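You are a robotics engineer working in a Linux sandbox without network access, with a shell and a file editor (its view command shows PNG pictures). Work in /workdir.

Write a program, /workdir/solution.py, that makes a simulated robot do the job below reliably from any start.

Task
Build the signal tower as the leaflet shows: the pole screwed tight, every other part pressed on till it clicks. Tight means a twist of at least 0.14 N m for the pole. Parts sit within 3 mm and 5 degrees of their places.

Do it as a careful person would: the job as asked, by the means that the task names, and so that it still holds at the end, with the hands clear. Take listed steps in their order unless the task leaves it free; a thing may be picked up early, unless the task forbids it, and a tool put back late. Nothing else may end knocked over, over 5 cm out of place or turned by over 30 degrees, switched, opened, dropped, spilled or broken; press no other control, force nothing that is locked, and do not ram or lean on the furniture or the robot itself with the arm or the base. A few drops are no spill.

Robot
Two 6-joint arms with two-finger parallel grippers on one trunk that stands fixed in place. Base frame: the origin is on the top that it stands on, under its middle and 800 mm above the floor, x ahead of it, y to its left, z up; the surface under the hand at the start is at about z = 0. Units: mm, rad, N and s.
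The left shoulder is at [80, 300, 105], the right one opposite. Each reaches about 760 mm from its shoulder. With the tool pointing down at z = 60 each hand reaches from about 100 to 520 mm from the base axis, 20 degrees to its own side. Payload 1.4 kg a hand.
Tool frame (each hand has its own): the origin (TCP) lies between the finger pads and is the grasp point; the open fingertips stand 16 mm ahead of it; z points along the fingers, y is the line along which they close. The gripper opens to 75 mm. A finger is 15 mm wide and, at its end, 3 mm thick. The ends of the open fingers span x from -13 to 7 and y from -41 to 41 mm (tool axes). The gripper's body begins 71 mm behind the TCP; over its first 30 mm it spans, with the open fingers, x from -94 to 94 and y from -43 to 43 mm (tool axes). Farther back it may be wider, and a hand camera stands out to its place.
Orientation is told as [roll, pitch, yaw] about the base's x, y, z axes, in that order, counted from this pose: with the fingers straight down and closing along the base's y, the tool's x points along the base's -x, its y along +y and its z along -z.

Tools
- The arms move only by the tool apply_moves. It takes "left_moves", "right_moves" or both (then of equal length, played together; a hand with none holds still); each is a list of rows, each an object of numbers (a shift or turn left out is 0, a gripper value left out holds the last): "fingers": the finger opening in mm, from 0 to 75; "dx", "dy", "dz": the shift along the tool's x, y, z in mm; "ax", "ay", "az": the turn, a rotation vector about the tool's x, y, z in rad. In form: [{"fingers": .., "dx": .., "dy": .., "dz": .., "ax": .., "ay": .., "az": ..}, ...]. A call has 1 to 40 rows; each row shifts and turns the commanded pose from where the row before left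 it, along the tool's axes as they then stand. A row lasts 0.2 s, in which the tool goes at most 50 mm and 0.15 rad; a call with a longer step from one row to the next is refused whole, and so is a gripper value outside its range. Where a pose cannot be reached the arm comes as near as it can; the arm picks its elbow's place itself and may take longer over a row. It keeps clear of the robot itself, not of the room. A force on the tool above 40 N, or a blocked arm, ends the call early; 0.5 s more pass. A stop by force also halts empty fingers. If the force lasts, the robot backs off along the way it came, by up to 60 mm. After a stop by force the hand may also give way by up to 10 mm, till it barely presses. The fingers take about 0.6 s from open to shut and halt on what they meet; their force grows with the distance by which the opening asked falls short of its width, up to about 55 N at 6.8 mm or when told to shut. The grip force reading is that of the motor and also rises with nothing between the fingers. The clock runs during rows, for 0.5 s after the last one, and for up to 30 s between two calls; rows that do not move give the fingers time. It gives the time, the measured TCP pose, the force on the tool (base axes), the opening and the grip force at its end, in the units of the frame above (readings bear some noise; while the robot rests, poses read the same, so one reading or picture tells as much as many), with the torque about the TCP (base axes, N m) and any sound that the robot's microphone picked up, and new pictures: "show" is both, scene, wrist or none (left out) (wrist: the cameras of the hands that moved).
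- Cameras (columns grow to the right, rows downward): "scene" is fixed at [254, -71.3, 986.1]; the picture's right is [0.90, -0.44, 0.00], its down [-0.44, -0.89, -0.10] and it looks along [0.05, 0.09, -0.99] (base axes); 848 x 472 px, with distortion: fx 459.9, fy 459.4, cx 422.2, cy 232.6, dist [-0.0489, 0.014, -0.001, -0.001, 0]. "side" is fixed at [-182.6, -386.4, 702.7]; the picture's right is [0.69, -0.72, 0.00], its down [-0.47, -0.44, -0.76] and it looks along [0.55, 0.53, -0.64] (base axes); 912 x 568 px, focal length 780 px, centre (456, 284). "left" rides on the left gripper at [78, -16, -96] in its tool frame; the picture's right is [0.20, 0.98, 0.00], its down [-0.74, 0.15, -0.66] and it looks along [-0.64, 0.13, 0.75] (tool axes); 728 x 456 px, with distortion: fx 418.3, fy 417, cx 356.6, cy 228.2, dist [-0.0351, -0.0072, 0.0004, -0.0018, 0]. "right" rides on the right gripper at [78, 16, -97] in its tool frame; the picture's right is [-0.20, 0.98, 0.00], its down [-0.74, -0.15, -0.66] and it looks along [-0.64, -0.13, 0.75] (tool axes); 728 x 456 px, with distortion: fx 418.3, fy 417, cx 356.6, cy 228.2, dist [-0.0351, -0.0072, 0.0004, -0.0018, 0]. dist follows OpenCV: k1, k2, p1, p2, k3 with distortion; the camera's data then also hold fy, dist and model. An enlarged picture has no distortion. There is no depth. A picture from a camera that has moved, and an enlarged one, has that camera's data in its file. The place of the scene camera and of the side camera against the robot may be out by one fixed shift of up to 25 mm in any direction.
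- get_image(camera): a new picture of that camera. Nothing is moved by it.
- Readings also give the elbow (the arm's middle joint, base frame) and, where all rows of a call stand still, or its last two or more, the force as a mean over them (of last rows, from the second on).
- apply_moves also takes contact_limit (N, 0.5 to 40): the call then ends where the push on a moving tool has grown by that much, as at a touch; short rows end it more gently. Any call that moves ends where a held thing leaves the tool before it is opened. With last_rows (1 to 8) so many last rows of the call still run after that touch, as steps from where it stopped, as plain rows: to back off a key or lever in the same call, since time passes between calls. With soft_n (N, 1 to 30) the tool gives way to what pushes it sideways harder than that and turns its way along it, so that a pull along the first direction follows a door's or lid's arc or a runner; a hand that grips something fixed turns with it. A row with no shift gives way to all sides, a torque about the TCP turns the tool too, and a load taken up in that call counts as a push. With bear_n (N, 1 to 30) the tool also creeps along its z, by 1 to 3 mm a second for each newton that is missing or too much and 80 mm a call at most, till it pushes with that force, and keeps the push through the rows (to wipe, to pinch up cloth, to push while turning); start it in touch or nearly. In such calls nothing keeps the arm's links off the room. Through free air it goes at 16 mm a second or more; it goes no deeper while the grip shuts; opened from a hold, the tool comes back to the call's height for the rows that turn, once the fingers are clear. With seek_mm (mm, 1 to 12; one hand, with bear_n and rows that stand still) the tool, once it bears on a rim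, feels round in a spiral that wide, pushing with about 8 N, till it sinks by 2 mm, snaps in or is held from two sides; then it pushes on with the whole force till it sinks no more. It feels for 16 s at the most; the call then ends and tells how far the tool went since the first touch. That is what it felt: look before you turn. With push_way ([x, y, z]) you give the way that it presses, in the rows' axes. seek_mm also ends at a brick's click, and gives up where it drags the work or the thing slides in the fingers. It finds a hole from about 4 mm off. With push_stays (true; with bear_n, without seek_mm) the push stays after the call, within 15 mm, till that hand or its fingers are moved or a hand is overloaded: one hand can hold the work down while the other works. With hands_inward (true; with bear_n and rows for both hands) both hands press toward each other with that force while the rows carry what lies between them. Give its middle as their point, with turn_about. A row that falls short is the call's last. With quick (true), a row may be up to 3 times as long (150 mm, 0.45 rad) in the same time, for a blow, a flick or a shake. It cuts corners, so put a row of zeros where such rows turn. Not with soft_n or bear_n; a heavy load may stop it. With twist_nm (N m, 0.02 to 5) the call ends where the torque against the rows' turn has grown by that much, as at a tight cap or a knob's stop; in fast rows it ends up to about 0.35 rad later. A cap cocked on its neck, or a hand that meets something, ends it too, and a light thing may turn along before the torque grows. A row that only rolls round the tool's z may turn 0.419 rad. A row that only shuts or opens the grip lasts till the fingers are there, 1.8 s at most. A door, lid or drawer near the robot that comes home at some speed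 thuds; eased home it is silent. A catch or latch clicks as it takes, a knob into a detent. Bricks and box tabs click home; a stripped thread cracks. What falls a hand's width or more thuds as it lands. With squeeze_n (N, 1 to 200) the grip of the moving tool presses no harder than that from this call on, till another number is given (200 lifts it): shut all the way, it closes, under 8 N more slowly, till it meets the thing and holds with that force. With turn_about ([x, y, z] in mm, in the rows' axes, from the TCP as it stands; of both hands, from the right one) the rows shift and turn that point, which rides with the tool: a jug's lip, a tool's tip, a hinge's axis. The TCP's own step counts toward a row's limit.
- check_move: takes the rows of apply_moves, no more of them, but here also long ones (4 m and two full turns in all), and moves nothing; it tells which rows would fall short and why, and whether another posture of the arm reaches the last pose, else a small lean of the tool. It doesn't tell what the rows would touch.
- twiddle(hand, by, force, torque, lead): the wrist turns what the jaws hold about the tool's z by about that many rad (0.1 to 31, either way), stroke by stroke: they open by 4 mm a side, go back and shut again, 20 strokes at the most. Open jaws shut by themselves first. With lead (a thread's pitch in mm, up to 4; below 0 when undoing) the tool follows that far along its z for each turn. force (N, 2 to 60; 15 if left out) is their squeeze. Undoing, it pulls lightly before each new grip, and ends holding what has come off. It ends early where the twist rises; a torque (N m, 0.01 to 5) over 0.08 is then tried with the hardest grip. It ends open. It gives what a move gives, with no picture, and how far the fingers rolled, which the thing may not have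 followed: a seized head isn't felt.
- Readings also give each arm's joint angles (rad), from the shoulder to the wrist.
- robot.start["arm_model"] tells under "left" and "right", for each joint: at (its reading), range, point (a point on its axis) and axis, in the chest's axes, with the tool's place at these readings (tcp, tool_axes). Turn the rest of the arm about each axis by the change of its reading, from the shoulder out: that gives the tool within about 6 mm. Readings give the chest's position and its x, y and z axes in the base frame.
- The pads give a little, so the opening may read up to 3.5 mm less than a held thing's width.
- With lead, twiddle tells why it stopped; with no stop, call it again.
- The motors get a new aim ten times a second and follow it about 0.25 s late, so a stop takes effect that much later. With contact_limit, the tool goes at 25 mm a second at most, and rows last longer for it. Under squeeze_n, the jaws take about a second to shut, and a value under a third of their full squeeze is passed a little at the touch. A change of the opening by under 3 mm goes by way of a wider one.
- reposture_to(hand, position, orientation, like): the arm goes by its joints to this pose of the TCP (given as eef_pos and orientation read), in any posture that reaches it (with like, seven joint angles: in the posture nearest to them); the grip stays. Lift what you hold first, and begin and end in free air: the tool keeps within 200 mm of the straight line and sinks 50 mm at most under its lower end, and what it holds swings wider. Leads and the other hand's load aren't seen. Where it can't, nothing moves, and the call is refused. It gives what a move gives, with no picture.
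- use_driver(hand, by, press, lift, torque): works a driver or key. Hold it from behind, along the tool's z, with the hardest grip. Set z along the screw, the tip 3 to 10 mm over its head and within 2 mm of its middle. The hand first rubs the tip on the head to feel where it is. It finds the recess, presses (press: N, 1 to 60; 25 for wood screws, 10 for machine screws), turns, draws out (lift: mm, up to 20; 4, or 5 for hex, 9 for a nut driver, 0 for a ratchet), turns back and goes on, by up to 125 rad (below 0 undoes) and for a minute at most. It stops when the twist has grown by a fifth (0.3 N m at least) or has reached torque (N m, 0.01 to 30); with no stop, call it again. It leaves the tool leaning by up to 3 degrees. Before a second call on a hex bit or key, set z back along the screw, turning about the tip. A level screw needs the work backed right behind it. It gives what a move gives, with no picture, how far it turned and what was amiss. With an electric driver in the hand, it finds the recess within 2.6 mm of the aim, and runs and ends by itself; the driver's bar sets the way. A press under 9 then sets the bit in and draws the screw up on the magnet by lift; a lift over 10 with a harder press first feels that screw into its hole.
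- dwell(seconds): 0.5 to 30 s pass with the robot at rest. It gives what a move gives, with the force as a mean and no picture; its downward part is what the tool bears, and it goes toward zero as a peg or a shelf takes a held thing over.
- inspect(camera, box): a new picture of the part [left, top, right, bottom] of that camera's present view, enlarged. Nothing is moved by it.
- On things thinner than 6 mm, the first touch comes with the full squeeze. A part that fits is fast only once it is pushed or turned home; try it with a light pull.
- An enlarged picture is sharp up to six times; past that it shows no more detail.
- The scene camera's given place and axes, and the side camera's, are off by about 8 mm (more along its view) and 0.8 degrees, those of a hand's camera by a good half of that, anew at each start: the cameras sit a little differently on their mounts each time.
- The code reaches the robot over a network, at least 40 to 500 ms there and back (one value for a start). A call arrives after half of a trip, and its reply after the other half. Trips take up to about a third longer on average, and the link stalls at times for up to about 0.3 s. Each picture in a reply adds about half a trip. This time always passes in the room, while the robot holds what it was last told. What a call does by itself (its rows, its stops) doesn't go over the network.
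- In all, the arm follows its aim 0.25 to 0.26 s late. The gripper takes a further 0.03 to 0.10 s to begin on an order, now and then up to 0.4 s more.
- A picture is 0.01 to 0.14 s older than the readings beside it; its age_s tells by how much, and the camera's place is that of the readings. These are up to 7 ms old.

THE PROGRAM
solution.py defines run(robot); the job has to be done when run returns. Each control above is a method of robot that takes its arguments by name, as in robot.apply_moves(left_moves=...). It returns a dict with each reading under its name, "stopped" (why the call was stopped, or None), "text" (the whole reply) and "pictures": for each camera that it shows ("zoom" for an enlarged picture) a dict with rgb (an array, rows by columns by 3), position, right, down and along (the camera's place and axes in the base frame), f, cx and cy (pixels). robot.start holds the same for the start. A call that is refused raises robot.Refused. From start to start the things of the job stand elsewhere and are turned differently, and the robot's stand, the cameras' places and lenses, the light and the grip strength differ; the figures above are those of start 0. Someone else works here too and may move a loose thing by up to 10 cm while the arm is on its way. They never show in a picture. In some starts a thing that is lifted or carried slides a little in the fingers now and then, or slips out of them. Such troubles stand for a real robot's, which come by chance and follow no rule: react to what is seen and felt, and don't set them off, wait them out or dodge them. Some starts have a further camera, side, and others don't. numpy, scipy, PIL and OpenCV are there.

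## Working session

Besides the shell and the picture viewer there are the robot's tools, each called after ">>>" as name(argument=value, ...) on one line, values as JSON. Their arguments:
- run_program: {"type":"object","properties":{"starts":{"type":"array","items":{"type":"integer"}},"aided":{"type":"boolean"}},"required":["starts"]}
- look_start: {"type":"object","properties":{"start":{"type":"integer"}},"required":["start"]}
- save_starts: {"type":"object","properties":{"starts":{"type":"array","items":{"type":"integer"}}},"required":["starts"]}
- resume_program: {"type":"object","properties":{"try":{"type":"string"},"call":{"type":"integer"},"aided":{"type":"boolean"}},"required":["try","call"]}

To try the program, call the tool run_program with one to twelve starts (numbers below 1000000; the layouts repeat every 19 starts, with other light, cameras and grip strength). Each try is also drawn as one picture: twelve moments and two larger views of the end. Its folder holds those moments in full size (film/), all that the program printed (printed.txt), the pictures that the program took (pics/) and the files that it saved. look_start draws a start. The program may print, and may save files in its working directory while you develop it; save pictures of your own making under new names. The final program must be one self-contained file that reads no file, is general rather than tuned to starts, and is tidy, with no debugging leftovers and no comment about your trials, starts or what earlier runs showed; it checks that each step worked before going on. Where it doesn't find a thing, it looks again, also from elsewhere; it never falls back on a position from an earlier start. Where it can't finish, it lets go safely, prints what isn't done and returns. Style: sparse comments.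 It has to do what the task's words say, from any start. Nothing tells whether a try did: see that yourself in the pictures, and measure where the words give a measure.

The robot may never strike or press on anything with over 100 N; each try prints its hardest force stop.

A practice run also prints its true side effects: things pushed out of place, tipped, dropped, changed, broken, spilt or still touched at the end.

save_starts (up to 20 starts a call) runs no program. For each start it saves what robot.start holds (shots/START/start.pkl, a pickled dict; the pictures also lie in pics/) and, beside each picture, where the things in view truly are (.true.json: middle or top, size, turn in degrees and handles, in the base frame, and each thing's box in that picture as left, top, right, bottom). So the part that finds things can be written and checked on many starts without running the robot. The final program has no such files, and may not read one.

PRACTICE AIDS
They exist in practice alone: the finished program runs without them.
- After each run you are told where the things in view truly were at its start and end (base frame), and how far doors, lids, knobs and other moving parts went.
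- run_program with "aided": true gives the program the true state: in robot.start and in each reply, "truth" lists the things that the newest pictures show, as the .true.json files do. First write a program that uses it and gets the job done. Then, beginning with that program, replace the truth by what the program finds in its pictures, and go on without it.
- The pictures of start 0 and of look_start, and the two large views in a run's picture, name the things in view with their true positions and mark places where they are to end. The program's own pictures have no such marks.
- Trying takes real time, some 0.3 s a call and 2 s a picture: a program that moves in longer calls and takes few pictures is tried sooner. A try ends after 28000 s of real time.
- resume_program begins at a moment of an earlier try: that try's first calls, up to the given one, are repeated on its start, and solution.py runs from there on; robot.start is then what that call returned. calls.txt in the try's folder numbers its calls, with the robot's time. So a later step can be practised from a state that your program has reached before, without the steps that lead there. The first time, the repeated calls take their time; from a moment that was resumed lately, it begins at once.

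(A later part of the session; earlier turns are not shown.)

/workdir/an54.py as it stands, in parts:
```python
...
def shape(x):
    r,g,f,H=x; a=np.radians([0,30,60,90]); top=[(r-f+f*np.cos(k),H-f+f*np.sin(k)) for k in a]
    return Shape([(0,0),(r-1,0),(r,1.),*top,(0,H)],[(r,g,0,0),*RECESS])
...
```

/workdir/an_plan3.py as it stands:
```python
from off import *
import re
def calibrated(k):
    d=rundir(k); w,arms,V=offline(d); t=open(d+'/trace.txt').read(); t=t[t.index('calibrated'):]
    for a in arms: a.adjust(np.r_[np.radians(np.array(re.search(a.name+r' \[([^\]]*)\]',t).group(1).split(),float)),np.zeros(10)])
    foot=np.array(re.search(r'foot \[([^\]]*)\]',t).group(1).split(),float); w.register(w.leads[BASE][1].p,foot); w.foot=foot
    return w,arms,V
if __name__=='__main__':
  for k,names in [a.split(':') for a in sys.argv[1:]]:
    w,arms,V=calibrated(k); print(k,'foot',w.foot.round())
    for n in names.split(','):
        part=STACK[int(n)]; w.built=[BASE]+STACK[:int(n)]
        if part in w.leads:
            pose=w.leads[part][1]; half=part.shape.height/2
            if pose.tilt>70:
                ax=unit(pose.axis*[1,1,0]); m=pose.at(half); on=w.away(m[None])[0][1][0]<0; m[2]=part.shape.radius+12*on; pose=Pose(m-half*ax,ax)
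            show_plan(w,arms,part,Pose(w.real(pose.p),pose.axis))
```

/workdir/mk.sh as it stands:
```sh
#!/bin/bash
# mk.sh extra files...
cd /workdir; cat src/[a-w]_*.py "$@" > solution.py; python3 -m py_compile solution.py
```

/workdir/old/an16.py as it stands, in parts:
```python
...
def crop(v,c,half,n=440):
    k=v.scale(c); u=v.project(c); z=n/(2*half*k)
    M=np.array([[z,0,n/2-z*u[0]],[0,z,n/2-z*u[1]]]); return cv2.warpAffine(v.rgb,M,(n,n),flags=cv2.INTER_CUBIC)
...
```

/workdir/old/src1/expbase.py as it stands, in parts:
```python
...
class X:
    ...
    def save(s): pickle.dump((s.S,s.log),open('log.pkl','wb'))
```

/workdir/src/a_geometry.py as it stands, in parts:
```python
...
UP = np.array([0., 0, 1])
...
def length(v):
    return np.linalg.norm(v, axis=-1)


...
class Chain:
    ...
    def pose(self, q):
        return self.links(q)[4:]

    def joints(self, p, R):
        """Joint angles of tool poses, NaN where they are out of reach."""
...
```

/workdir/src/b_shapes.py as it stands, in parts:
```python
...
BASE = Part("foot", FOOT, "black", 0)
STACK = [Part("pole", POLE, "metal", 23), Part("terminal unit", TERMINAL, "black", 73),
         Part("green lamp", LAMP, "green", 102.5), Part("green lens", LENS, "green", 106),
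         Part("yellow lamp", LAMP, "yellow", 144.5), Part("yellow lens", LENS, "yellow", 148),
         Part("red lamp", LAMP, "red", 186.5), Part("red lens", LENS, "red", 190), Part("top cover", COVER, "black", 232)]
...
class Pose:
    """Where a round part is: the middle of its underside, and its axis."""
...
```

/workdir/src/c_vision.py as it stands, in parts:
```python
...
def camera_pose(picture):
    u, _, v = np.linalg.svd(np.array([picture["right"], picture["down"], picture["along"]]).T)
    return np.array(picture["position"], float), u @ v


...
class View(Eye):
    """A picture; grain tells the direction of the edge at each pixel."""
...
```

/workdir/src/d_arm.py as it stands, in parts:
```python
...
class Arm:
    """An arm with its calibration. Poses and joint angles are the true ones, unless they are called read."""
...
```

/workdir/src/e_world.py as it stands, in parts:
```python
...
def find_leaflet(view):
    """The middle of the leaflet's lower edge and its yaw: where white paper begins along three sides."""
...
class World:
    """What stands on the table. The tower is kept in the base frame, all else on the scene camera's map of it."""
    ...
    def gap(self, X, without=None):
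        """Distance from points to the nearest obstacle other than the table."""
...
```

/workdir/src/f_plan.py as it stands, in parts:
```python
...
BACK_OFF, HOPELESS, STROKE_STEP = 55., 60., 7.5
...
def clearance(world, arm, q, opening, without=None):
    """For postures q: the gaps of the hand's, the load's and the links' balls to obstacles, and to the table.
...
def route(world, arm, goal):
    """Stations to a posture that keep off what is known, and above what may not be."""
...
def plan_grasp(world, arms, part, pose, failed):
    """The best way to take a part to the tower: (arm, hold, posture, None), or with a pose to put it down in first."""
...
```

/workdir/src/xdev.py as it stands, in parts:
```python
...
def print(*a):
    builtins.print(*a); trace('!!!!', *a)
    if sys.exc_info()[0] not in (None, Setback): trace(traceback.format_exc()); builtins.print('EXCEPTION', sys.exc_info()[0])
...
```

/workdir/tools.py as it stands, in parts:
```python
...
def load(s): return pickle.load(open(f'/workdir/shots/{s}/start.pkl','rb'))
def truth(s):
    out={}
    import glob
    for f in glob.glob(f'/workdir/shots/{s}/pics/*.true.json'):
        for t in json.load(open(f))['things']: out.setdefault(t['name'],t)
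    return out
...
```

View /workdir/runs/034_start114/film.png

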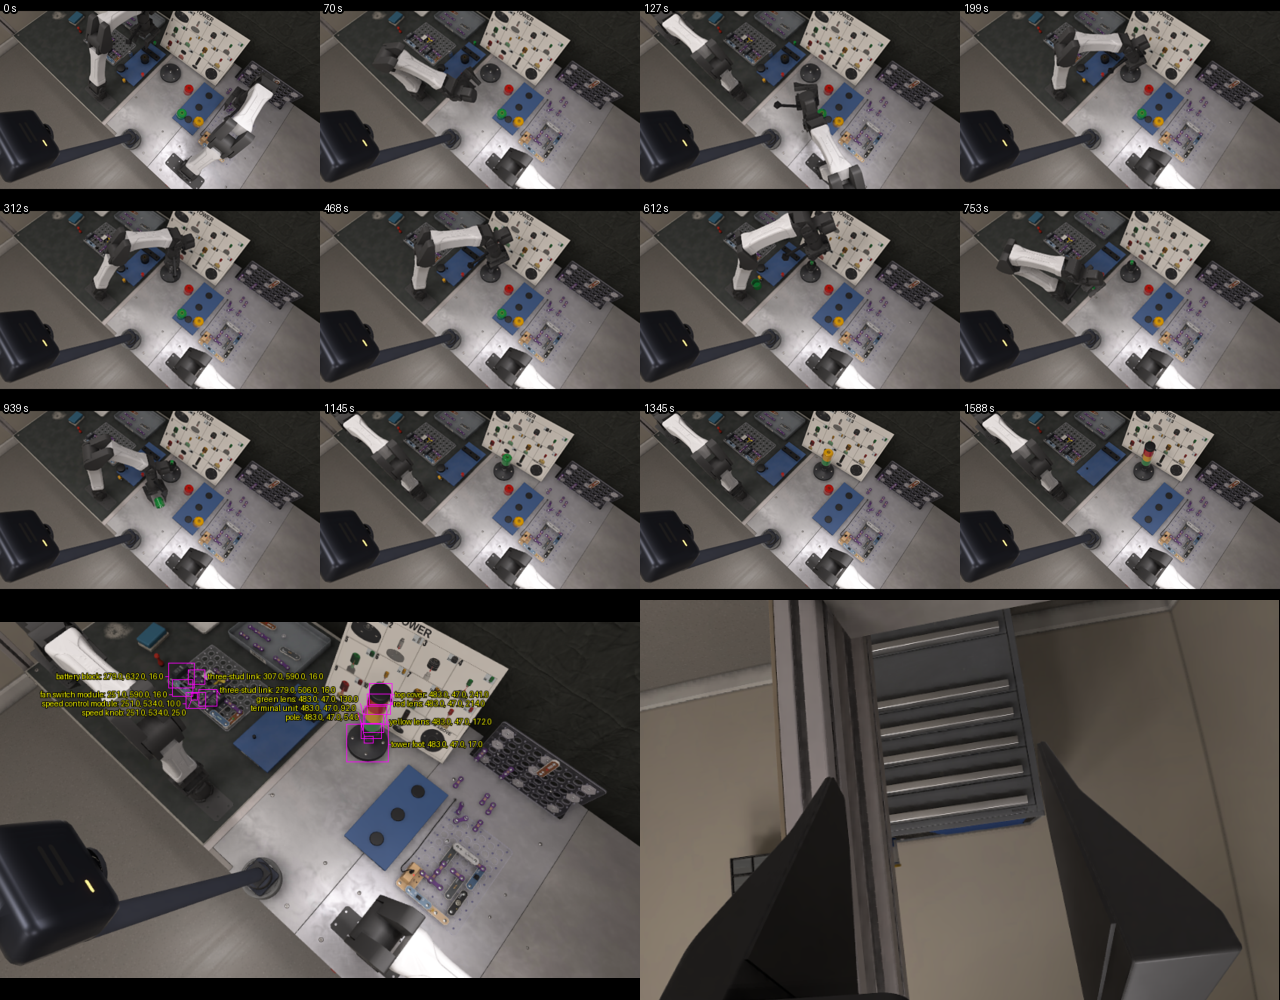

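```bash
cd /workdir && cat runs/034_start114/printed.txt && head -20 runs/034_start114/calls.txt && grep -n -i "stop\|left the" runs/034_start114/calls.txt | head
```

```text
putting on the green lens: stopped in row 10 (left hand): the held thing left the tool; the commanded pose is now the measured one
putting on the green lens: stopped in row 30 (right hand): the held thing left the tool; the commanded pose is now the measured one
putting on the green lens: stopped in row 26 (left hand): the held thing left the tool; the commanded pose is now the measured one
putting on the yellow lamp: the fingers met something
The tower is built.
1 3.9 s apply_moves
2 4.7 s reposture_to
3 8.6 s apply_moves
4 9.4 s reposture_to
5 9.6 s get_image
6 10.2 s inspect
7 10.8 s inspect
8 11.2 s inspect
9 11.6 s inspect
10 12.0 s inspect
11 12.4 s inspect
12 42.1 s apply_moves
13 43.0 s reposture_to
14 43.1 s get_image
15 44.1 s inspect
16 47.1 s apply_moves
17 47.9 s reposture_to
18 48.1 s get_image
19 49.3 s inspect
20 52.0 s apply_moves
```

```bash
cd /workdir && awk '$2>560 && $2<1180' runs/034_start114/calls.txt | awk '{printf "%s:%s:%s ", $1,$2,substr($4,1,5)} NR%10==0{print ""}'; echo; cat src/xdev.py
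```

```text
335:561.0:apply 336:561.8:repos 337:562.0:inspe 338:580.3:apply 339:581.1:repos 340:581.6:check 341:588.2:apply 342:589.1:repos 343:589.2:inspe 344:593.1:check 
345:594.5:apply 346:596.4:apply 347:597.4:apply 348:599.1:apply 349:600.5:apply 350:600.7:check 351:602.3:apply 352:602.5:inspe 353:606.9:apply 354:608.4:apply 
355:610.0:apply 356:610.1:check 357:611.6:apply 358:617.2:apply 359:618.0:repos 360:618.2:get_i 361:618.8:inspe 362:619.2:inspe 363:619.7:inspe 364:620.1:inspe 
365:620.5:inspe 366:621.0:inspe 367:631.7:apply 368:632.5:repos 369:632.7:inspe 370:647.6:apply 371:648.5:repos 372:656.5:apply 373:657.4:repos 374:657.6:inspe 
375:672.5:check 376:675.1:apply 377:676.0:repos 378:676.1:inspe 379:677.2:check 380:678.7:apply 381:680.5:apply 382:681.6:apply 383:682.6:apply 384:684.3:apply 
385:685.8:apply 386:685.9:check 387:687.6:apply 388:687.7:inspe 389:695.3:apply 390:696.8:apply 391:698.4:apply 392:698.6:check 393:700.4:apply 394:706.0:apply 
395:706.9:repos 396:707.0:get_i 397:707.5:inspe 398:708.0:inspe 399:708.4:inspe 400:708.8:inspe 401:709.2:inspe 402:709.6:inspe 403:719.3:apply 404:720.1:repos 
405:720.3:inspe 406:732.5:apply 407:733.4:repos 408:733.5:inspe 409:753.2:check 410:758.0:apply 411:758.9:repos 412:759.0:inspe 413:759.8:check 414:761.3:apply 
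415:763.0:apply 416:764.0:apply 417:765.7:apply 418:767.2:apply 419:767.3:check 420:769.0:apply 421:769.1:inspe 422:776.2:apply 423:777.6:apply 424:779.3:apply 
425:779.4:check 426:781.3:apply 427:786.6:apply 428:787.4:repos 429:787.6:get_i 430:788.1:inspe 431:788.5:inspe 432:788.9:inspe 433:789.3:inspe 434:789.6:inspe 
435:790.1:inspe 436:800.8:apply 437:801.6:repos 438:801.8:inspe 439:816.0:apply 440:816.8:repos 441:817.0:inspe 442:844.2:apply 443:845.1:repos 444:845.6:check 
445:853.2:apply 446:854.1:repos 447:854.2:inspe 448:855.1:check 449:856.7:apply 450:857.8:apply 451:859.6:apply 452:861.3:apply 453:862.7:apply 454:862.9:check 
455:864.5:apply 456:864.6:inspe 457:871.2:apply 458:872.0:repos 459:874.5:apply 460:876.1:apply 461:876.3:check 462:878.1:apply 463:884.5:apply 464:885.3:repos 
465:890.9:apply 466:891.8:repos 467:891.9:inspe 468:906.2:apply 469:907.1:repos 470:907.2:inspe 471:923.0:check 472:930.6:apply 473:931.4:repos 474:931.6:inspe 
475:932.4:check 476:934.0:apply 477:935.0:apply 478:936.7:apply 479:937.7:apply 480:938.8:apply 481:940.4:apply 482:941.9:apply 483:942.0:check 484:943.7:apply 
485:943.8:inspe 486:950.1:apply 487:951.0:repos 488:951.1:inspe 489:952.3:inspe 490:959.1:apply 491:959.9:repos 492:961.0:apply 493:962.0:apply 494:963.9:apply 
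495:965.1:apply 496:966.8:apply 497:968.0:apply 498:969.7:apply 499:969.8:check 500:971.7:apply 501:971.8:inspe 502:977.8:apply 503:978.7:repos 504:978.8:get_i 
505:979.5:inspe 506:980.0:inspe 507:980.5:inspe 508:980.9:inspe 509:981.3:inspe 510:981.8:inspe 511:990.3:apply 512:991.2:repos 513:991.3:inspe 514:1011.6:check 
515:1024.2:check 516:1040.3:apply 517:1041.1:repos 518:1041.6:check 519:1050.6:apply 520:1053.7:apply 521:1054.5:repos 522:1054.7:inspe 523:1055.5:check 524:1057.2:apply 
525:1058.2:apply 526:1060.1:apply 527:1061.1:apply 528:1062.2:apply 529:1063.9:apply 530:1064.0:check 531:1065.9:apply 532:1075.0:apply 533:1078.0:apply 534:1078.9:repos 
535:1079.0:get_i 536:1079.7:inspe 537:1080.1:inspe 538:1080.6:inspe 539:1081.0:inspe 540:1081.4:inspe 541:1081.8:inspe 542:1091.4:apply 543:1092.2:repos 544:1092.3:inspe 
545:1108.5:check 546:1119.6:check 547:1129.7:check 548:1145.0:apply 549:1145.9:repos 550:1146.3:check 551:1155.3:apply 552:1158.4:apply 553:1159.2:repos 554:1159.4:inspe 
555:1160.2:check 556:1161.7:apply 557:1163.5:apply 558:1164.8:apply 559:1165.9:apply 560:1167.5:apply 561:1169.0:apply 562:1169.1:check 563:1170.8:apply 564:1170.9:inspe 
565:1175.5:apply 566:1176.4:repos 567:1179.2:apply 


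# ======== development hooks
import builtins, pickle, time, traceback, sys
np.set_printoptions(precision=1, suppress=True, linewidth=200)
_T = {}; _LOG = []; _B = []; _N = [0]
def trace(*a):
    with open('trace.txt', 'a') as f: builtins.print(*a, file=f)
def print(*a):
    builtins.print(*a); trace('!!!!', *a)
    if sys.exc_info()[0] not in (None, Setback): trace(traceback.format_exc()); builtins.print('EXCEPTION', sys.exc_info()[0])
class _Count:
    def __init__(s, robot): s.r = robot; s.start = robot.start; s.Refused = robot.Refused
    def __getattr__(s, k):
        def f(**kw):
            _N[0] += 1; r = getattr(s.r, k)(**kw)
            for t in r.get('truth') or []: _T[t['name']] = t
            return r
        return f
def _caller(n=2):
    f = sys._getframe(n); out = []
    while f and len(out) < 2:
        if f.f_code.co_name not in ('glide', 'fingers', 'go', 'wrapped', '<genexpr>', '<lambda>', '<listcomp>'): out.append(f.f_code.co_name)
        f = f.f_back
    return '<'.join(out)
def _wrap(owner, name, after):
    old = owner[name] if isinstance(owner, dict) else getattr(owner, name)
    def wrapped(*a, **k):
        out = None; t = time.process_time()
        try:
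            out = old(*a, **k); return out
        finally:
            try: after(out, time.process_time() - t, *a, **k)
            except Exception: trace(traceback.format_exc())
    owner.__setitem__(name, wrapped) if isinstance(owner, dict) else setattr(owner, name, wrapped)
def _played(out, t, a, *r, **k):
    r = a.reply; h = a.name; p, R = a.pose()
    more = [l for l in r['text'].split('\n') if l and not l.startswith(('left_', 'right_', 'time_s', 'chest', 'left joints', 'right joints', 'truth', 'head'))]
    trace(f"  #{_N[0]} {r['time_s']:.0f}s {h[0]} {_caller(3)}", p, 'lag', np.round(1000 * (a.aim - a.read)).astype(int), 'F', r[h + '_wrist_force'], 'Mz', r[h + '_moment'][2], 'op', r[h + '_opening'], r[h + '_gripper_force'], r['stopped'] or '', more or '')
_wrap(Arm, 'play', _played)
_V = []
def _keep(v, tag):
    v.n = len(_V); _V.append(0); v.marks = []
    pickle.dump((tag, dict(rgb=cv2.imencode('.png', v.rgb)[1], f=v.f[0], fy=v.f[1], cx=v.c[0], cy=v.c[1]), v.t, v.R, v.extra), open('views.pkl', 'ab'))
def _looked(v, t, a, *r, **k):
    v.extra = dict(arm=a.name, q=a.q, read=a.read, pose=a.pose(), opening=a.opening, held=a.held and (a.held[0].name, a.held[1].p, a.held[1].axis), call=_N[0]); _keep(v, _caller(3))
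_wrap(Arm, 'look', _looked)
def _topped(v, t, *a, **k): v.extra = dict(call=_N[0], truth=dict(_T)); _keep(v, 'top')
_wrap(globals(), 'top_view', _topped)
def _truth(part):
    t = _T.get({'foot': 'tower foot'}.get(part.name, part.name.replace(' lamp', ' plug-in lamp')))
    return t and (np.array(t['centre']), t['tilt'])
def _mark(v, shape, pose):
    if hasattr(v, 'n'): pickle.dump((v.n, [k for k, s in globals().items() if s is shape and k.isupper()][0], pose.p, pose.axis), open('marks.pkl', 'ab'))
def _refound(out, t, v, part, pose, *a, **k):
    _mark(v, part.shape, out[1]); trace(f'    view {v.n} refind {part.name} {t:.1f}s', out[1].p - pose.p, f'turned {degrees_between(out[1].axis, pose.axis):.1f} edges {out[0]:.2f} like {likeness(v, part, out[1]):.2f}')
_wrap(globals(), 'refind', _refound)
_P = [0]
def _polished(out, t, *a, **k): _P[0] = out[0]
_wrap(globals(), 'polish', _polished)
def _searched(out, t, v, part, *a, **k):
    if out and k.get('close'): _mark(v, part.shape, out[0][1]); trace(f'    view {v.n} search {part.name} {t:.1f}s', [(round(float(s), 2), round(float(p.tilt))) for s, p in out[:5]])
_wrap(globals(), 'search', _searched)
def _updated(out, t, w, v, parts):
    trace(f'  survey view {v.n} {t:.0f}s foot', w.foot, 'leaflet', w.leaflet[0], 'gain', np.round(w.gain, 3))
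    for part, (s, pose) in w.leads.items(): _mark(v, part.shape, pose)
    trace('    ', ' | '.join(f'{part.name} {s:.2f} {w.real(pose.at(part.shape.height / 2))[:2].round().astype(int)} {pose.tilt:.0f}' for part, (s, pose) in w.leads.items()))
_wrap(World, 'update', _updated)
def _inspected(out, t, b, part, guess):
    trace('  inspect', part.name, out and (out.at(part.shape.height / 2), round(out.tilt), out.at(part.shape.height / 2) - guess.at(part.shape.height / 2)), 'truth', _truth(part))
_wrap(Builder, 'inspect', _inspected)
def _slant(h): return round(float(np.degrees(np.arctan2(h.axis[0], -h.axis[2]))), 1)
def _allowed(out, t, a, st):
    if not out: trace('    refused', _caller(3))
_wrap(Arm, 'allows', _allowed)
def _planned(out, t, w, arms, part, pose, failed):
    if out:
        arm, hold, q, st = out; trace(f'  plan {part.name} {t:.1f}s', arm.name, 'slant', _slant(hold), hold.p, 'q', np.degrees(q).round(), 'pick', best_grasps(w, arm, part, pose, hold)[0], 'mount', mounting_costs(w, arm, part, hold)[0], st and ('staging', st.p, st.axis))
_wrap(globals(), 'plan_grasp', _planned)
_oldhold = Builder.check_hold
def check_hold(b, arm):
    part, h0 = arm.held; _oldhold(b, arm); h1 = arm.held[1]
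    trace(f'    view {len(_V) - 1} hold', h1.at(part.shape.height / 2) - h0.at(part.shape.height / 2), 'slant', _slant(h0), '->', _slant(h1), 'y', h1.p[1].round(1), f'edges {_P[0]:.2f}')
    P = h1.out_of(*arm.pose()); pickle.dump((len(_V) - 1, [k for k, s in globals().items() if s is part.shape and k.isupper()][0], P.p, P.axis), open('marks.pkl', 'ab'))
Builder.check_hold = check_hold
def _calibrated(out, t, arms, sight, tips):
    trace(f'  calibrated {t:.1f}s foot', out[0], 'truth', _truth(BASE), 'n', len(sight), 'worst', round(out[1], 1))
    for a in arms: trace('    ', a.name, np.degrees(a.offsets), a.mount_error[:3], np.degrees(a.mount_error[3:]), round(a.zoom, 3))
_wrap(globals(), 'calibrate', _calibrated)
_oldfeel = Builder.feel_home
def feel_home(b, arm, part, p, R, entry):
    n = _N[0]; trace('  target', p, 'entry', entry)
    try: _oldfeel(b, arm, part, p, R, entry)
    finally:
        d = arm.pose()[0] - p; L = about(2, bearing(np.cross(R[:, 1], UP)))
        trace('  HOME', part.name, arm.name, 'calls', _N[0] - n, 'latched', arm.latched, 'off', d @ L, 'slant', _slant(arm.held[1]), 'q', np.degrees(arm.q).round())
Builder.feel_home = feel_home
def _stroked(out, t, *a):
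    if out: trace('  strokes', out[0].name, 7.5 * (len(out[1]) - 1), 'deg, lean', degrees_between(-out[2][0][:, 2], UP).round())
_wrap(globals(), 'plan_strokes', _stroked)
_run = run
def run(robot):
    t = time.time()
    try: _run(_Count(robot))
    except Exception: trace(traceback.format_exc()); raise
    finally: trace('END calls', _N[0], 'cpu', round(time.process_time()), 'real', round(time.time() - t))
```

```bash
cd /workdir && mkdir -p v && python3 -c "
from PIL import Image
im=Image.open('runs/034_start114/film.png'); print(im.size)
W,H=im.size; w=W//4; h=200*W//1280
out=Image.new('RGB',(1600,1000))
for k,(c,r) in enumerate([(2,1),(3,1),(0,2),(1,2)]):
    out.paste(im.crop((c*w+50,r*h+10,c*w+250,r*h+135)).resize((800,500),Image.LANCZOS),((k%2)*800,(k//2)*500))
out.save('v/f114.png')"
```

```text
(1280, 1000)
```

View /workdir/v/f114.png

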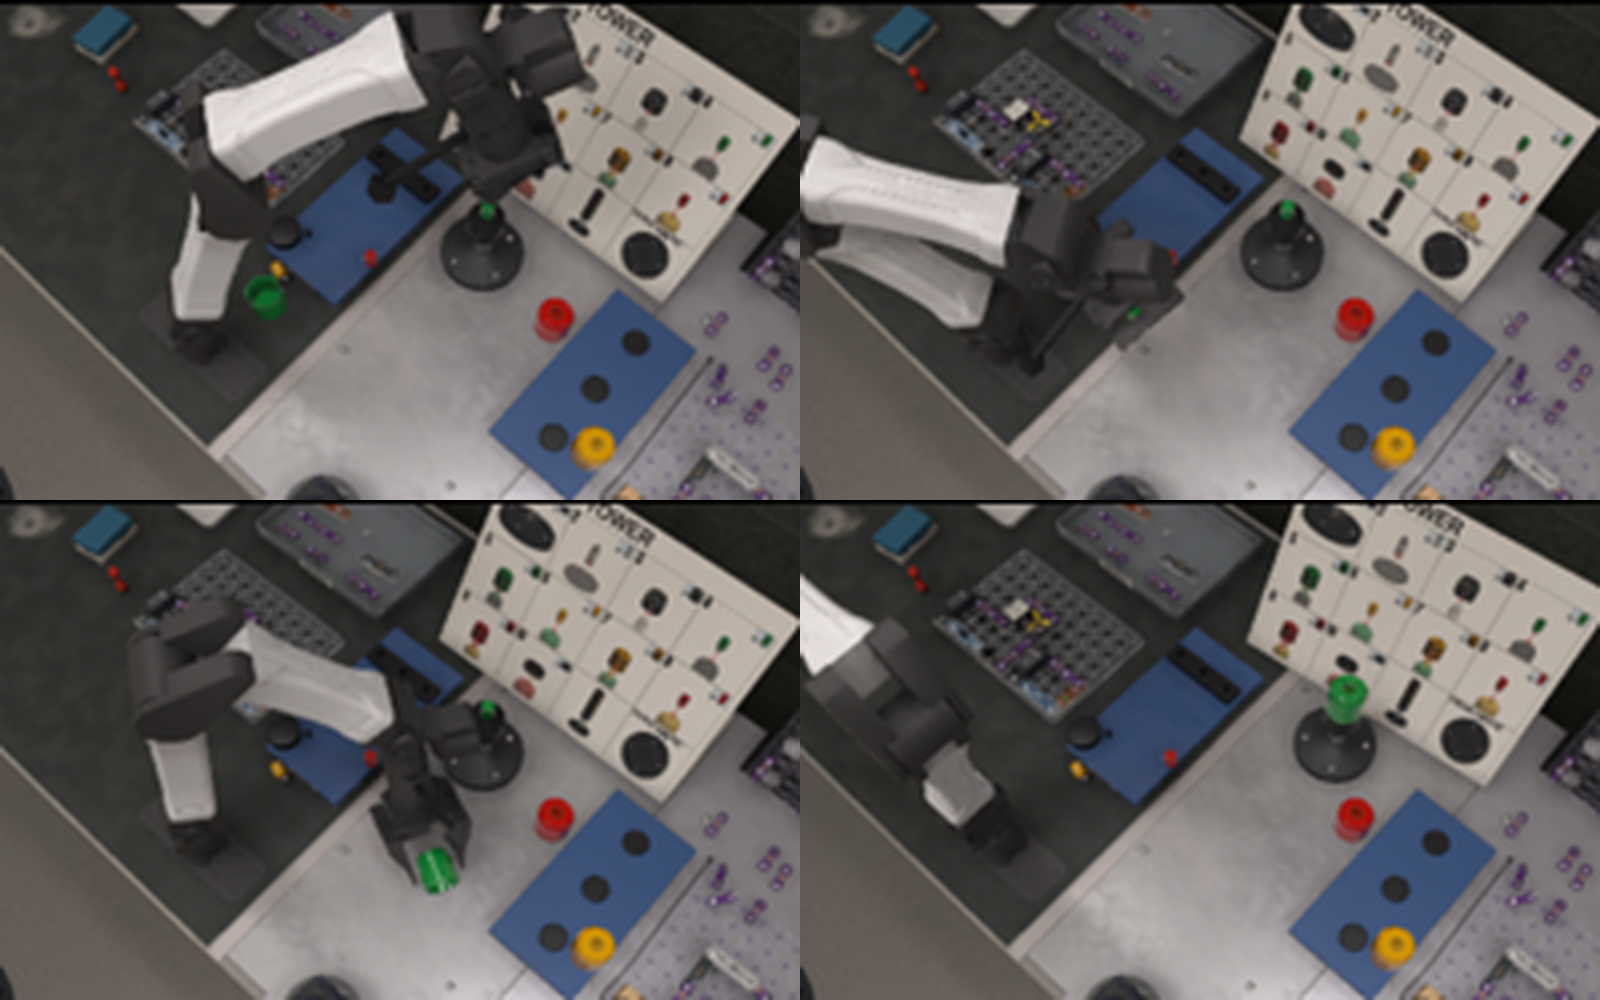

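```bash
cd /workdir
cat > look_only.py <<'E'
def run(robot):
    r = robot.start
    for k in ("time_s", "left_eef_pos", "left_joint angles", "right_eef_pos", "right_orientation", "right_joint angles", "right_elbow", "right_wrist_force", "stopped"):
        print(k, r.get(k))
    robot.get_image(camera="scene")
    try:
        robot.get_image(camera="side")
    except Exception as e:
        print(e)
    robot.get_image(camera="right")
E
cp look_only.py solution.py
```

```text
(no output)
```

>>> resume_program(try="034_start114", call=519)

```text
start 114: the program ran to its end; ended at 1053 s after 3 calls; force stops 0; side effects: none; picture: runs/035_start114/film.png
truly, at the start (base frame, mm): tower foot middle [422.0, 96.0, 17.0], turned 156.0 degrees; pole middle [354.0, 350.0, 31.0], turned 30.0 degrees; terminal unit middle [384.0, 261.0, 31.0], turned 152.0 degrees; green plug-in lamp middle [511.0, 297.0, 16.0], turned -23.0 degrees; green lens middle [264.0, -108.0, 36.0], turned -26.0 degrees; yellow plug-in lamp middle [208.0, 257.0, 16.0], turned 136.0 degrees; yellow lens middle [288.0, -199.0, 36.0], turned 37.0 degrees; red plug-in lamp middle [300.0, 199.0, 28.0], turned -123.0 degrees; red lens middle [400.0, -50.0, 24.0], turned 45.0 degrees; top cover middle [252.0, 327.0, 21.0], turned -19.0 degrees; clear spacer middle [390.0, -295.0, 16.0], turned -90.0 degrees; clear spacer middle [390.0, -295.0, 9.0], turned -90.0 degrees; white diode module middle [390.0, -351.0, 25.0], turned -90.0 degrees; resistor module middle [363.0, -323.0, 10.0], turned 0.0 degrees; lamp board middle [360.0, 266.0, 12.0], turned -90.0 degrees; power lead middle [355.0, -250.0, 10.0]
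truly, at the end (base frame, mm): tower foot middle [422.0, 96.0, 17.0], turned 156.0 degrees; pole middle [477.0, 150.0, 13.0], turned 59.0 degrees; terminal unit middle [421.0, 97.0, 42.0], turned 124.0 degrees; green plug-in lamp middle [421.0, 97.0, 69.0], turned -50.0 degrees; green lens middle [137.0, 931.0, 24.0], turned -158.0 degrees; yellow plug-in lamp middle [208.0, 257.0, 16.0], turned 136.0 degrees; yellow lens middle [288.0, -199.0, 36.0], turned 37.0 degrees; red plug-in lamp middle [300.0, 199.0, 28.0], turned -123.0 degrees; red lens middle [400.0, -50.0, 24.0], turned 45.0 degrees; top cover middle [252.0, 327.0, 21.0], turned -19.0 degrees; leaflet middle [626.0, 63.0, 133.0], turned -90.0 degrees; fan switch module middle [251.0, 590.0, 16.0], turned -90.0 degrees; lens board middle [363.0, -153.0, 8.0], turned -91.0 degrees; speed knob middle [251.0, 534.0, 25.0], turned to -0.0 degrees (shut 0.0, open 180.0); speed control module middle [251.0, 534.0, 10.0], turned -90.0 degrees; battery block middle [279.0, 632.0, 16.0], turned -90.0 degrees
truly, parts that move: speed knob turns from 0 (shut) to 180 (open) degrees: -0 at the start, -0 to -0 on the way, -0 at the end
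time_s 1052.7
left_eef_pos [67.2, 622.0, 231.0]
left_joint angles [-1.548, -0.255, 0.0, 1.751, 0.909, 1.574, 0.002]
right_eef_pos [484.0, 10.2, 204.5]
right_orientation [-0.227, -0.81, 0.738]
right_joint angles [0.696, 0.456, 0.0, 1.129, 0.742, 1.768, -0.03]
right_elbow [164.9, -213.2, 340.3]
right_wrist_force [0.7, 0.2, 1.5]
stopped None
```

```bash
cd /workdir && ./mk.sh && cat fake.py && cat an_plans.py | head -60 && cat tools.py | head -40 && ls shots | head -30 && ls runs/033_start104
```

```text
from an_plan3 import *
import time
w,arms,V=calibrated('25_16'); arm=arms[1]; part=STACK[7]; w.built=[BASE]+STACK[:7]; w.foot=np.array([232.,39,0])
e=V[97][4]; hold=Pose(*e['held'][1:]); arm.held=part,hold; arm.opening=48.5
b=Builder.__new__(Builder); b.world=w; b.arms=arms
class Stop(Exception): pass
def go(arm,q): 
    print(np.degrees(q).round(), arm.pose(q)[0]-P, degrees_between(arm.pose(q)[1][:,2],R[:,2])); eye=arm.eye(q); print(eye.share_seen(LENS,w.seat(STACK[5]))); raise Stop
b.go=go
cost,q=mounting_costs(w,arm,part,hold,5.); p,R=arm.pose(q[0]); P=p+(rise_over_tower(w,part)+20)*UP; print(np.degrees(q).round())
t=time.time()
try: b.sight_tower(arm,P,R)
except Stop: print(time.time()-t)
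from an_plan3 import *
import time
for k in sys.argv[1:]:
    w,arms,V=calibrated(k); print(k,'foot',w.foot.round())
    for n,part in enumerate(STACK):
        w.built=[BASE]+STACK[:n]
        if part in w.leads:
            pose=w.leads[part][1]; half=part.shape.height/2
            if pose.tilt>70:
                ax=unit(pose.axis*[1,1,0]); m=pose.at(half); on=w.away(m[None])[0][1][0]<0; m[2]=part.shape.radius+12*on; pose=Pose(m-half*ax,ax)
            show_plan(w,arms,part,Pose(w.real(pose.p),pose.axis))
import pickle, json, numpy as np, cv2
def load(s): return pickle.load(open(f'/workdir/shots/{s}/start.pkl','rb'))
def truth(s):
    out={}
    import glob
    for f in glob.glob(f'/workdir/shots/{s}/pics/*.true.json'):
        for t in json.load(open(f))['things']: out.setdefault(t['name'],t)
    return out
def sheet(ims,cols,name,scale=1):
    h=max(i.shape[0] for i in ims); w=max(i.shape[1] for i in ims)
    rows=(len(ims)+cols-1)//cols
    S=np.zeros((rows*h,cols*w,3),np.uint8)
    for k,i in enumerate(ims):
        S[k//cols*h:k//cols*h+i.shape[0],k%cols*w:k%cols*w+i.shape[1]]=i
    if scale!=1: S=cv2.resize(S,None,fx=scale,fy=scale,interpolation=cv2.INTER_AREA if scale<1 else cv2.INTER_CUBIC)
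    cv2.imwrite(name,S[...,::-1])
0
1
10
11
12
13
14
15
16
17
18
19
2
20
21
22
23
24
25
26
27
28
29
3
30
31
32
33
34
35
calls.txt
film.png
marks.pkl
printed.txt
solution.py
trace.txt
```

```bash
cd /workdir && cat an_plan3.py; cat off.py; cat lib.py | head -60; ls -la runs/*/views.pkl | awk '{print $5,$9}' | tail -40; ls runs/035_start114 runs/035_start114/pics; cat shots/0/pics/*scene*.true.json | head -c 1500
```

```text
from off import *
import re
def calibrated(k):
    d=rundir(k); w,arms,V=offline(d); t=open(d+'/trace.txt').read(); t=t[t.index('calibrated'):]
    for a in arms: a.adjust(np.r_[np.radians(np.array(re.search(a.name+r' \[([^\]]*)\]',t).group(1).split(),float)),np.zeros(10)])
    foot=np.array(re.search(r'foot \[([^\]]*)\]',t).group(1).split(),float); w.register(w.leads[BASE][1].p,foot); w.foot=foot
    return w,arms,V
if __name__=='__main__':
  for k,names in [a.split(':') for a in sys.argv[1:]]:
    w,arms,V=calibrated(k); print(k,'foot',w.foot.round())
    for n in names.split(','):
        part=STACK[int(n)]; w.built=[BASE]+STACK[:int(n)]
        if part in w.leads:
            pose=w.leads[part][1]; half=part.shape.height/2
            if pose.tilt>70:
                ax=unit(pose.axis*[1,1,0]); m=pose.at(half); on=w.away(m[None])[0][1][0]<0; m[2]=part.shape.radius+12*on; pose=Pose(m-half*ax,ax)
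            show_plan(w,arms,part,Pose(w.real(pose.p),pose.axis))
from see import *
def offline(d, n=0):
    s=int(d.split('start')[1])
    class Rb: start=load(s%19)
    arms=[Arm(Rb,'left'),Arm(Rb,'right')]; w=World(arms)
    V=views(d); v=getview(V[n]); w.update(v,STACK)
    return w,arms,V
def slant(h): return round(float(np.degrees(np.arctan2(h.axis[0], -h.axis[2]))), 1)
def show_plan(w,arms,part,pose):
    try: arm,hold,q,st=plan_grasp(w,arms,part,pose,[])
    except Setback as e: print(part.name,e); return
    print(part.name, pose.at(part.shape.height/2).round(), round(pose.tilt), arm.name,'slant',slant(hold),hold.p,'q',np.degrees(q).round(),'pick',best_grasps(w,arm,part,pose,hold)[0],'mount',mounting_costs(w,arm,part,hold)[0],st and ('staging',st.p,st.axis))
    return arm,hold,q,st
import glob
for f in sorted(glob.glob('/workdir/src/[a-w]_*.py')): exec(compile(open(f).read(),f,'exec'),globals())
from tools import *
np.set_printoptions(precision=2,suppress=True,linewidth=170)
def draw(view,shape,pose,im=None,col=(0,255,255),z=1,step=None):
    im=cv2.resize(view.rgb,None,fx=z,fy=z,interpolation=cv2.INTER_CUBIC) if im is None else im
    X,T=view.outline(shape,pose,step or max(.5,5/view.scale(pose.p)/z)); X=X[view.sees(X)]
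    for u in view.project(X):
        x,y=np.round((u+.5)*z-.5).astype(int); im[max(y,0):y+2,max(x,0):x+2]=col
    return im
25410954 runs/019_start10/views.pkl
39288184 runs/019_start3/views.pkl
38030111 runs/019_start5/views.pkl
40872627 runs/019_start6/views.pkl
31111169 runs/019_start8/views.pkl
16195560 runs/022_start10/views.pkl
16032751 runs/022_start11/views.pkl
15619705 runs/022_start12/views.pkl
16120663 runs/022_start13/views.pkl
16523751 runs/022_start14/views.pkl
18570973 runs/022_start15/views.pkl
17314087 runs/022_start16/views.pkl
17037958 runs/022_start17/views.pkl
16639000 runs/022_start18/views.pkl
16405633 runs/022_start5/views.pkl
16225522 runs/022_start8/views.pkl
16000313 runs/022_start9/views.pkl
29638127 runs/025_start10/views.pkl
31167326 runs/025_start9/views.pkl
runs/035_start114:
calls.txt
film
film.png
pics
printed.txt
solution.py

runs/035_start114/pics:
573_scene.json
573_scene.png
574_side.json
574_side.png
575_right.json
575_right.png
{"time_s": 0.0, "things": [{"name": "tower foot", "centre": [422.0, 96.0, 17.0], "size": [120.0, 120.0, 34.0], "yaw": 156.0, "tilt": 0, "foot_top_z": [0.0, 34.0], "box": [433, 148, 488, 202]}, {"name": "pole", "centre": [354.0, 350.0, 31.0], "size": [25.0, 25.0, 62.0], "yaw": 30.0, "tilt": 0, "foot_top_z": [0.0, 62.0], "box": [377, 75, 390, 95]}, {"name": "terminal unit", "centre": [384.0, 261.0, 31.0], "size": [50.0, 50.0, 38.0], "yaw": 152.0, "tilt": 0, "foot_top_z": [12.0, 50.0], "box": [401, 101, 424, 127]}, {"name": "green plug-in lamp", "centre": [511.0, 297.0, 16.0], "size": [17.0, 17.0, 31.0], "yaw": -23.0, "tilt": 0, "foot_top_z": [0.0, 31.0], "box": [454, 75, 461, 84]}, {"name": "green lens", "centre": [264.0, -108.0, 36.0], "size": [50.0, 49.0, 48.0], "yaw": -26.0, "tilt": 0, "foot_top_z": [12.0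, 60.0], "box": [424, 278, 449, 302]}, {"name": "yellow plug-in lamp", "centre": [208.0, 257.0, 16.0], "size": [17.0, 17.0, 31.0], "yaw": 136.0, "tilt": 0, "foot_top_z": [0.0, 31.0], "box": [337, 145, 346, 155]}, {"name": "yellow lens", "centre": [288.0, -199.0, 36.0], "size": [50.0, 49.0, 48.0], "yaw": 37.0, "tilt": 0, "foot_top_z": [12.0, 60.0], "box": [452, 312, 478, 338]}, {"name": "red plug-in lamp", "centre": [300.0, 199.0, 28.0], "size": [17.0, 17.0, 31.0], "yaw": -123.0, "tilt": 0, "foot_top_z": [12.0, 43.0], "box": [386, 149, 394, 159]}, {"name": "red lens", "centre": [400.0, -50.0, 24.0], "size": [50.0, 49.0, 48.0], "yaw": 45.0, "tilt": 0, "foot_top_z": [0.0, 48.0]
```

```bash
cd /workdir && export OMP_NUM_THREADS=1 OPENBLAS_NUM_THREADS=1 && cat > an_route.py <<'E'
from lib import *
import time
def truth_world(s):
    class Rb: start=load(s)
    arms=[Arm(Rb,'left'),Arm(Rb,'right')]; w=World(arms); T=truth(s)
    w.foot=np.array(T['tower foot']['centre'])*[1,1,0]
    pic=Rb.start['pictures']['scene']
    if 'leaflet' in T: c=np.array(T['leaflet']['centre']); w.leaflet=(np.array([c[0]-65,c[1],0]),0.)
    else: w.leaflet=find_leaflet(View(pic,*camera_pose(pic)))
    for part in STACK:
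        t=T.get(part.name.replace(' lamp',' plug-in lamp'))
        if t: w.leads[part]=(1,Pose(np.array(t['centre'])-part.shape.height/2*UP,UP))
    for a in arms: a.read=a.parked.copy(); a.aim=a.read.copy()
    return w,arms
def fine(w,arm,stations):
    path=[arm.q]+list(stations); out=[]
    for a,b in zip(path,path[1:]):
        q=np.linspace(a,b,400); gap,low=clearance(w,arm,q,max(arm.opening,arm.grip)); i,j=np.unravel_index(gap.argmin(),gap.shape)
        c=clearance(w,arm,np.linspace(a,b,18),max(arm.opening,arm.grip))[0].min()
        out.append((round(gap.min(),1),round(c,1),j,arm.pose(q[i])[0].round(),round(length(np.diff(arm.pose(q)[0],axis=0)).sum())))
    return out
if __name__=='__main__':
    w,arms=truth_world(0); print(w.leaflet); w.built=[BASE]+STACK[:4]; part=STACK[4]; pose=w.leads[part][1]
    arm=arms[1]; failed=[]
    for _ in range(3):
        _,hold,q,st=plan_grasp(w,[arm],part,pose,failed); failed+=[q,q]
        p,R=arm.pose(q); goal=arm.joints(p-BACK_OFF*R[:,2],R); arm.read=arm.parked.copy(); arm.grip=arm.opening=32.
        print('grasp',np.degrees(q).round())
        t=time.time(); r=route(w,arm,goal); print(' there',round(time.time()-t,1),[arm.pose(x)[0].round() for x in r]); [print('    ',x) for x in fine(w,arm,r)]
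        arm.read=goal; arm.grip=arm.opening=47.
        r=route(w,arm,arm.parked); print(' back',[arm.pose(x)[0].round() for x in r]); [print('    ',x) for x in fine(w,arm,r)]
E
python3 an_route.py
```

```text
(array([535.,  58.,   0.]), np.float64(-0.014999999999999986))
grasp [75. 44. 72. 24. -0. -0.]
 there 0.1 [array([172., 120., 111.]), array([197., 217.,  71.])]
     (np.float64(26.8), np.float64(26.8), np.int64(56), array([172., 120., 111.]), 1112)
     (np.float64(24.9), np.float64(24.9), np.int64(55), array([193., 202.,  80.]), 108)
 back [array([172., 120., 111.]), array([  67., -625.,  231.])]
     (np.float64(24.9), np.float64(24.9), np.int64(55), array([193., 202.,  80.]), 108)
     (np.float64(26.8), np.float64(26.8), np.int64(56), array([172., 120., 111.]), 1112)
grasp [71. 48. 64. 33. 21. 28.]
 there 0.1 [array([182., 124., 156.]), array([219., 217.,  71.])]
     (np.float64(38.1), np.float64(38.1), np.int64(58), array([  67., -625.,  231.]), 1098)
     (np.float64(34.6), np.float64(34.6), np.int64(2), array([219., 217.,  71.]), 132)
 back [array([182., 124., 156.]), array([  67., -625.,  231.])]
     (np.float64(37.8), np.float64(37.8), np.int64(2), array([219., 217.,  71.]), 132)
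     (np.float64(38.1), np.float64(38.1), np.int64(58), array([  67., -625.,  231.]), 1098)
grasp [65. 61. 41. 55. 46. 60.]
 there 0.1 [array([194., 135., 206.]), array([243., 222.,  66.])]
     (np.float64(37.9), np.float64(37.9), np.int64(58), array([359.,  14., 214.]), 1103)
     (np.float64(33.7), np.float64(33.7), np.int64(33), array([243., 222.,  66.]), 173)
 back [array([194., 135., 206.]), array([  67., -625.,  231.])]
     (np.float64(34.4), np.float64(34.4), np.int64(33), array([243., 222.,  66.]), 173)
     (np.float64(37.9), np.float64(37.9), np.int64(58), array([359.,  14., 214.]), 1103)
```

View /workdir/runs/035_start114/pics/574_side.png

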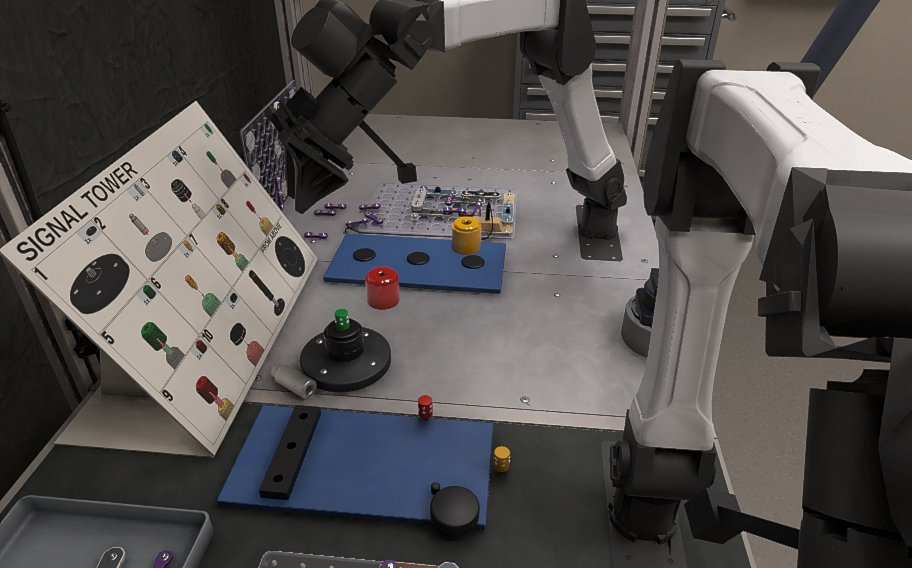

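```bash
cd /workdir && cp look_only.py solution.py
```

```text
(no output)
```

>>> resume_program(try="034_start114", call=531)

```text
start 114: the program ran to its end; ended at 1069 s after 3 calls; force stops 0; side effects: none; picture: runs/036_start114/film.png
truly, at the start (base frame, mm): tower foot middle [422.0, 96.0, 17.0], turned 156.0 degrees; pole middle [354.0, 350.0, 31.0], turned 30.0 degrees; terminal unit middle [384.0, 261.0, 31.0], turned 152.0 degrees; green plug-in lamp middle [511.0, 297.0, 16.0], turned -23.0 degrees; green lens middle [264.0, -108.0, 36.0], turned -26.0 degrees; yellow plug-in lamp middle [208.0, 257.0, 16.0], turned 136.0 degrees; yellow lens middle [288.0, -199.0, 36.0], turned 37.0 degrees; red plug-in lamp middle [300.0, 199.0, 28.0], turned -123.0 degrees; red lens middle [400.0, -50.0, 24.0], turned 45.0 degrees; top cover middle [252.0, 327.0, 21.0], turned -19.0 degrees; clear spacer middle [390.0, -295.0, 16.0], turned -90.0 degrees; clear spacer middle [390.0, -295.0, 9.0], turned -90.0 degrees; white diode module middle [390.0, -351.0, 25.0], turned -90.0 degrees; resistor module middle [363.0, -323.0, 10.0], turned 0.0 degrees; lamp board middle [360.0, 266.0, 12.0], turned -90.0 degrees; power lead middle [355.0, -250.0, 10.0]
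truly, at the end (base frame, mm): tower foot middle [422.0, 96.0, 17.0], turned 156.0 degrees; pole middle [477.0, 150.0, 13.0], turned 59.0 degrees; terminal unit middle [421.0, 97.0, 42.0], turned 124.0 degrees; green plug-in lamp middle [421.0, 97.0, 69.0], turned -50.0 degrees; green lens middle [137.0, 931.0, 24.0], turned -158.0 degrees; yellow plug-in lamp middle [208.0, 257.0, 16.0], turned 136.0 degrees; yellow lens middle [288.0, -199.0, 36.0], turned 37.0 degrees; red plug-in lamp middle [300.0, 199.0, 28.0], turned -123.0 degrees; red lens middle [400.0, -50.0, 24.0], turned 45.0 degrees; top cover middle [252.0, 327.0, 21.0], turned -19.0 degrees; green diode module middle [279.0, 394.0, 9.0], turned 180.0 degrees; reed switch module middle [251.0, 422.0, 16.0], turned -90.0 degrees; lamp board middle [360.0, 266.0, 12.0], turned -90.0 degrees; three-stud link middle [307.0, 422.0, 16.0], turned -90.0 degrees; battery block middle [279.0, 464.0, 16.0], turned -90.0 degrees; three-stud link middle [279.0, 506.0, 16.0], turned 0.0 degrees
truly, parts that move: speed knob turns from 0 (shut) to 180 (open) degrees: -0 at the start, -0 to -0 on the way, -0 at the end
time_s 1068.0
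left_eef_pos [67.0, 622.2, 231.0]
left_joint angles [-1.548, -0.253, 0.0, 1.749, 0.909, 1.573, 0.002]
right_eef_pos [182.7, 260.1, 67.5]
right_orientation [-0.314, -0.698, 1.513]
right_joint angles [1.435, 0.752, 0.0, 1.159, 0.517, 1.834, -0.063]
right_elbow [87.9, -101.2, 296.3]
right_wrist_force [0.7, 1.9, 0.7]
stopped None
```

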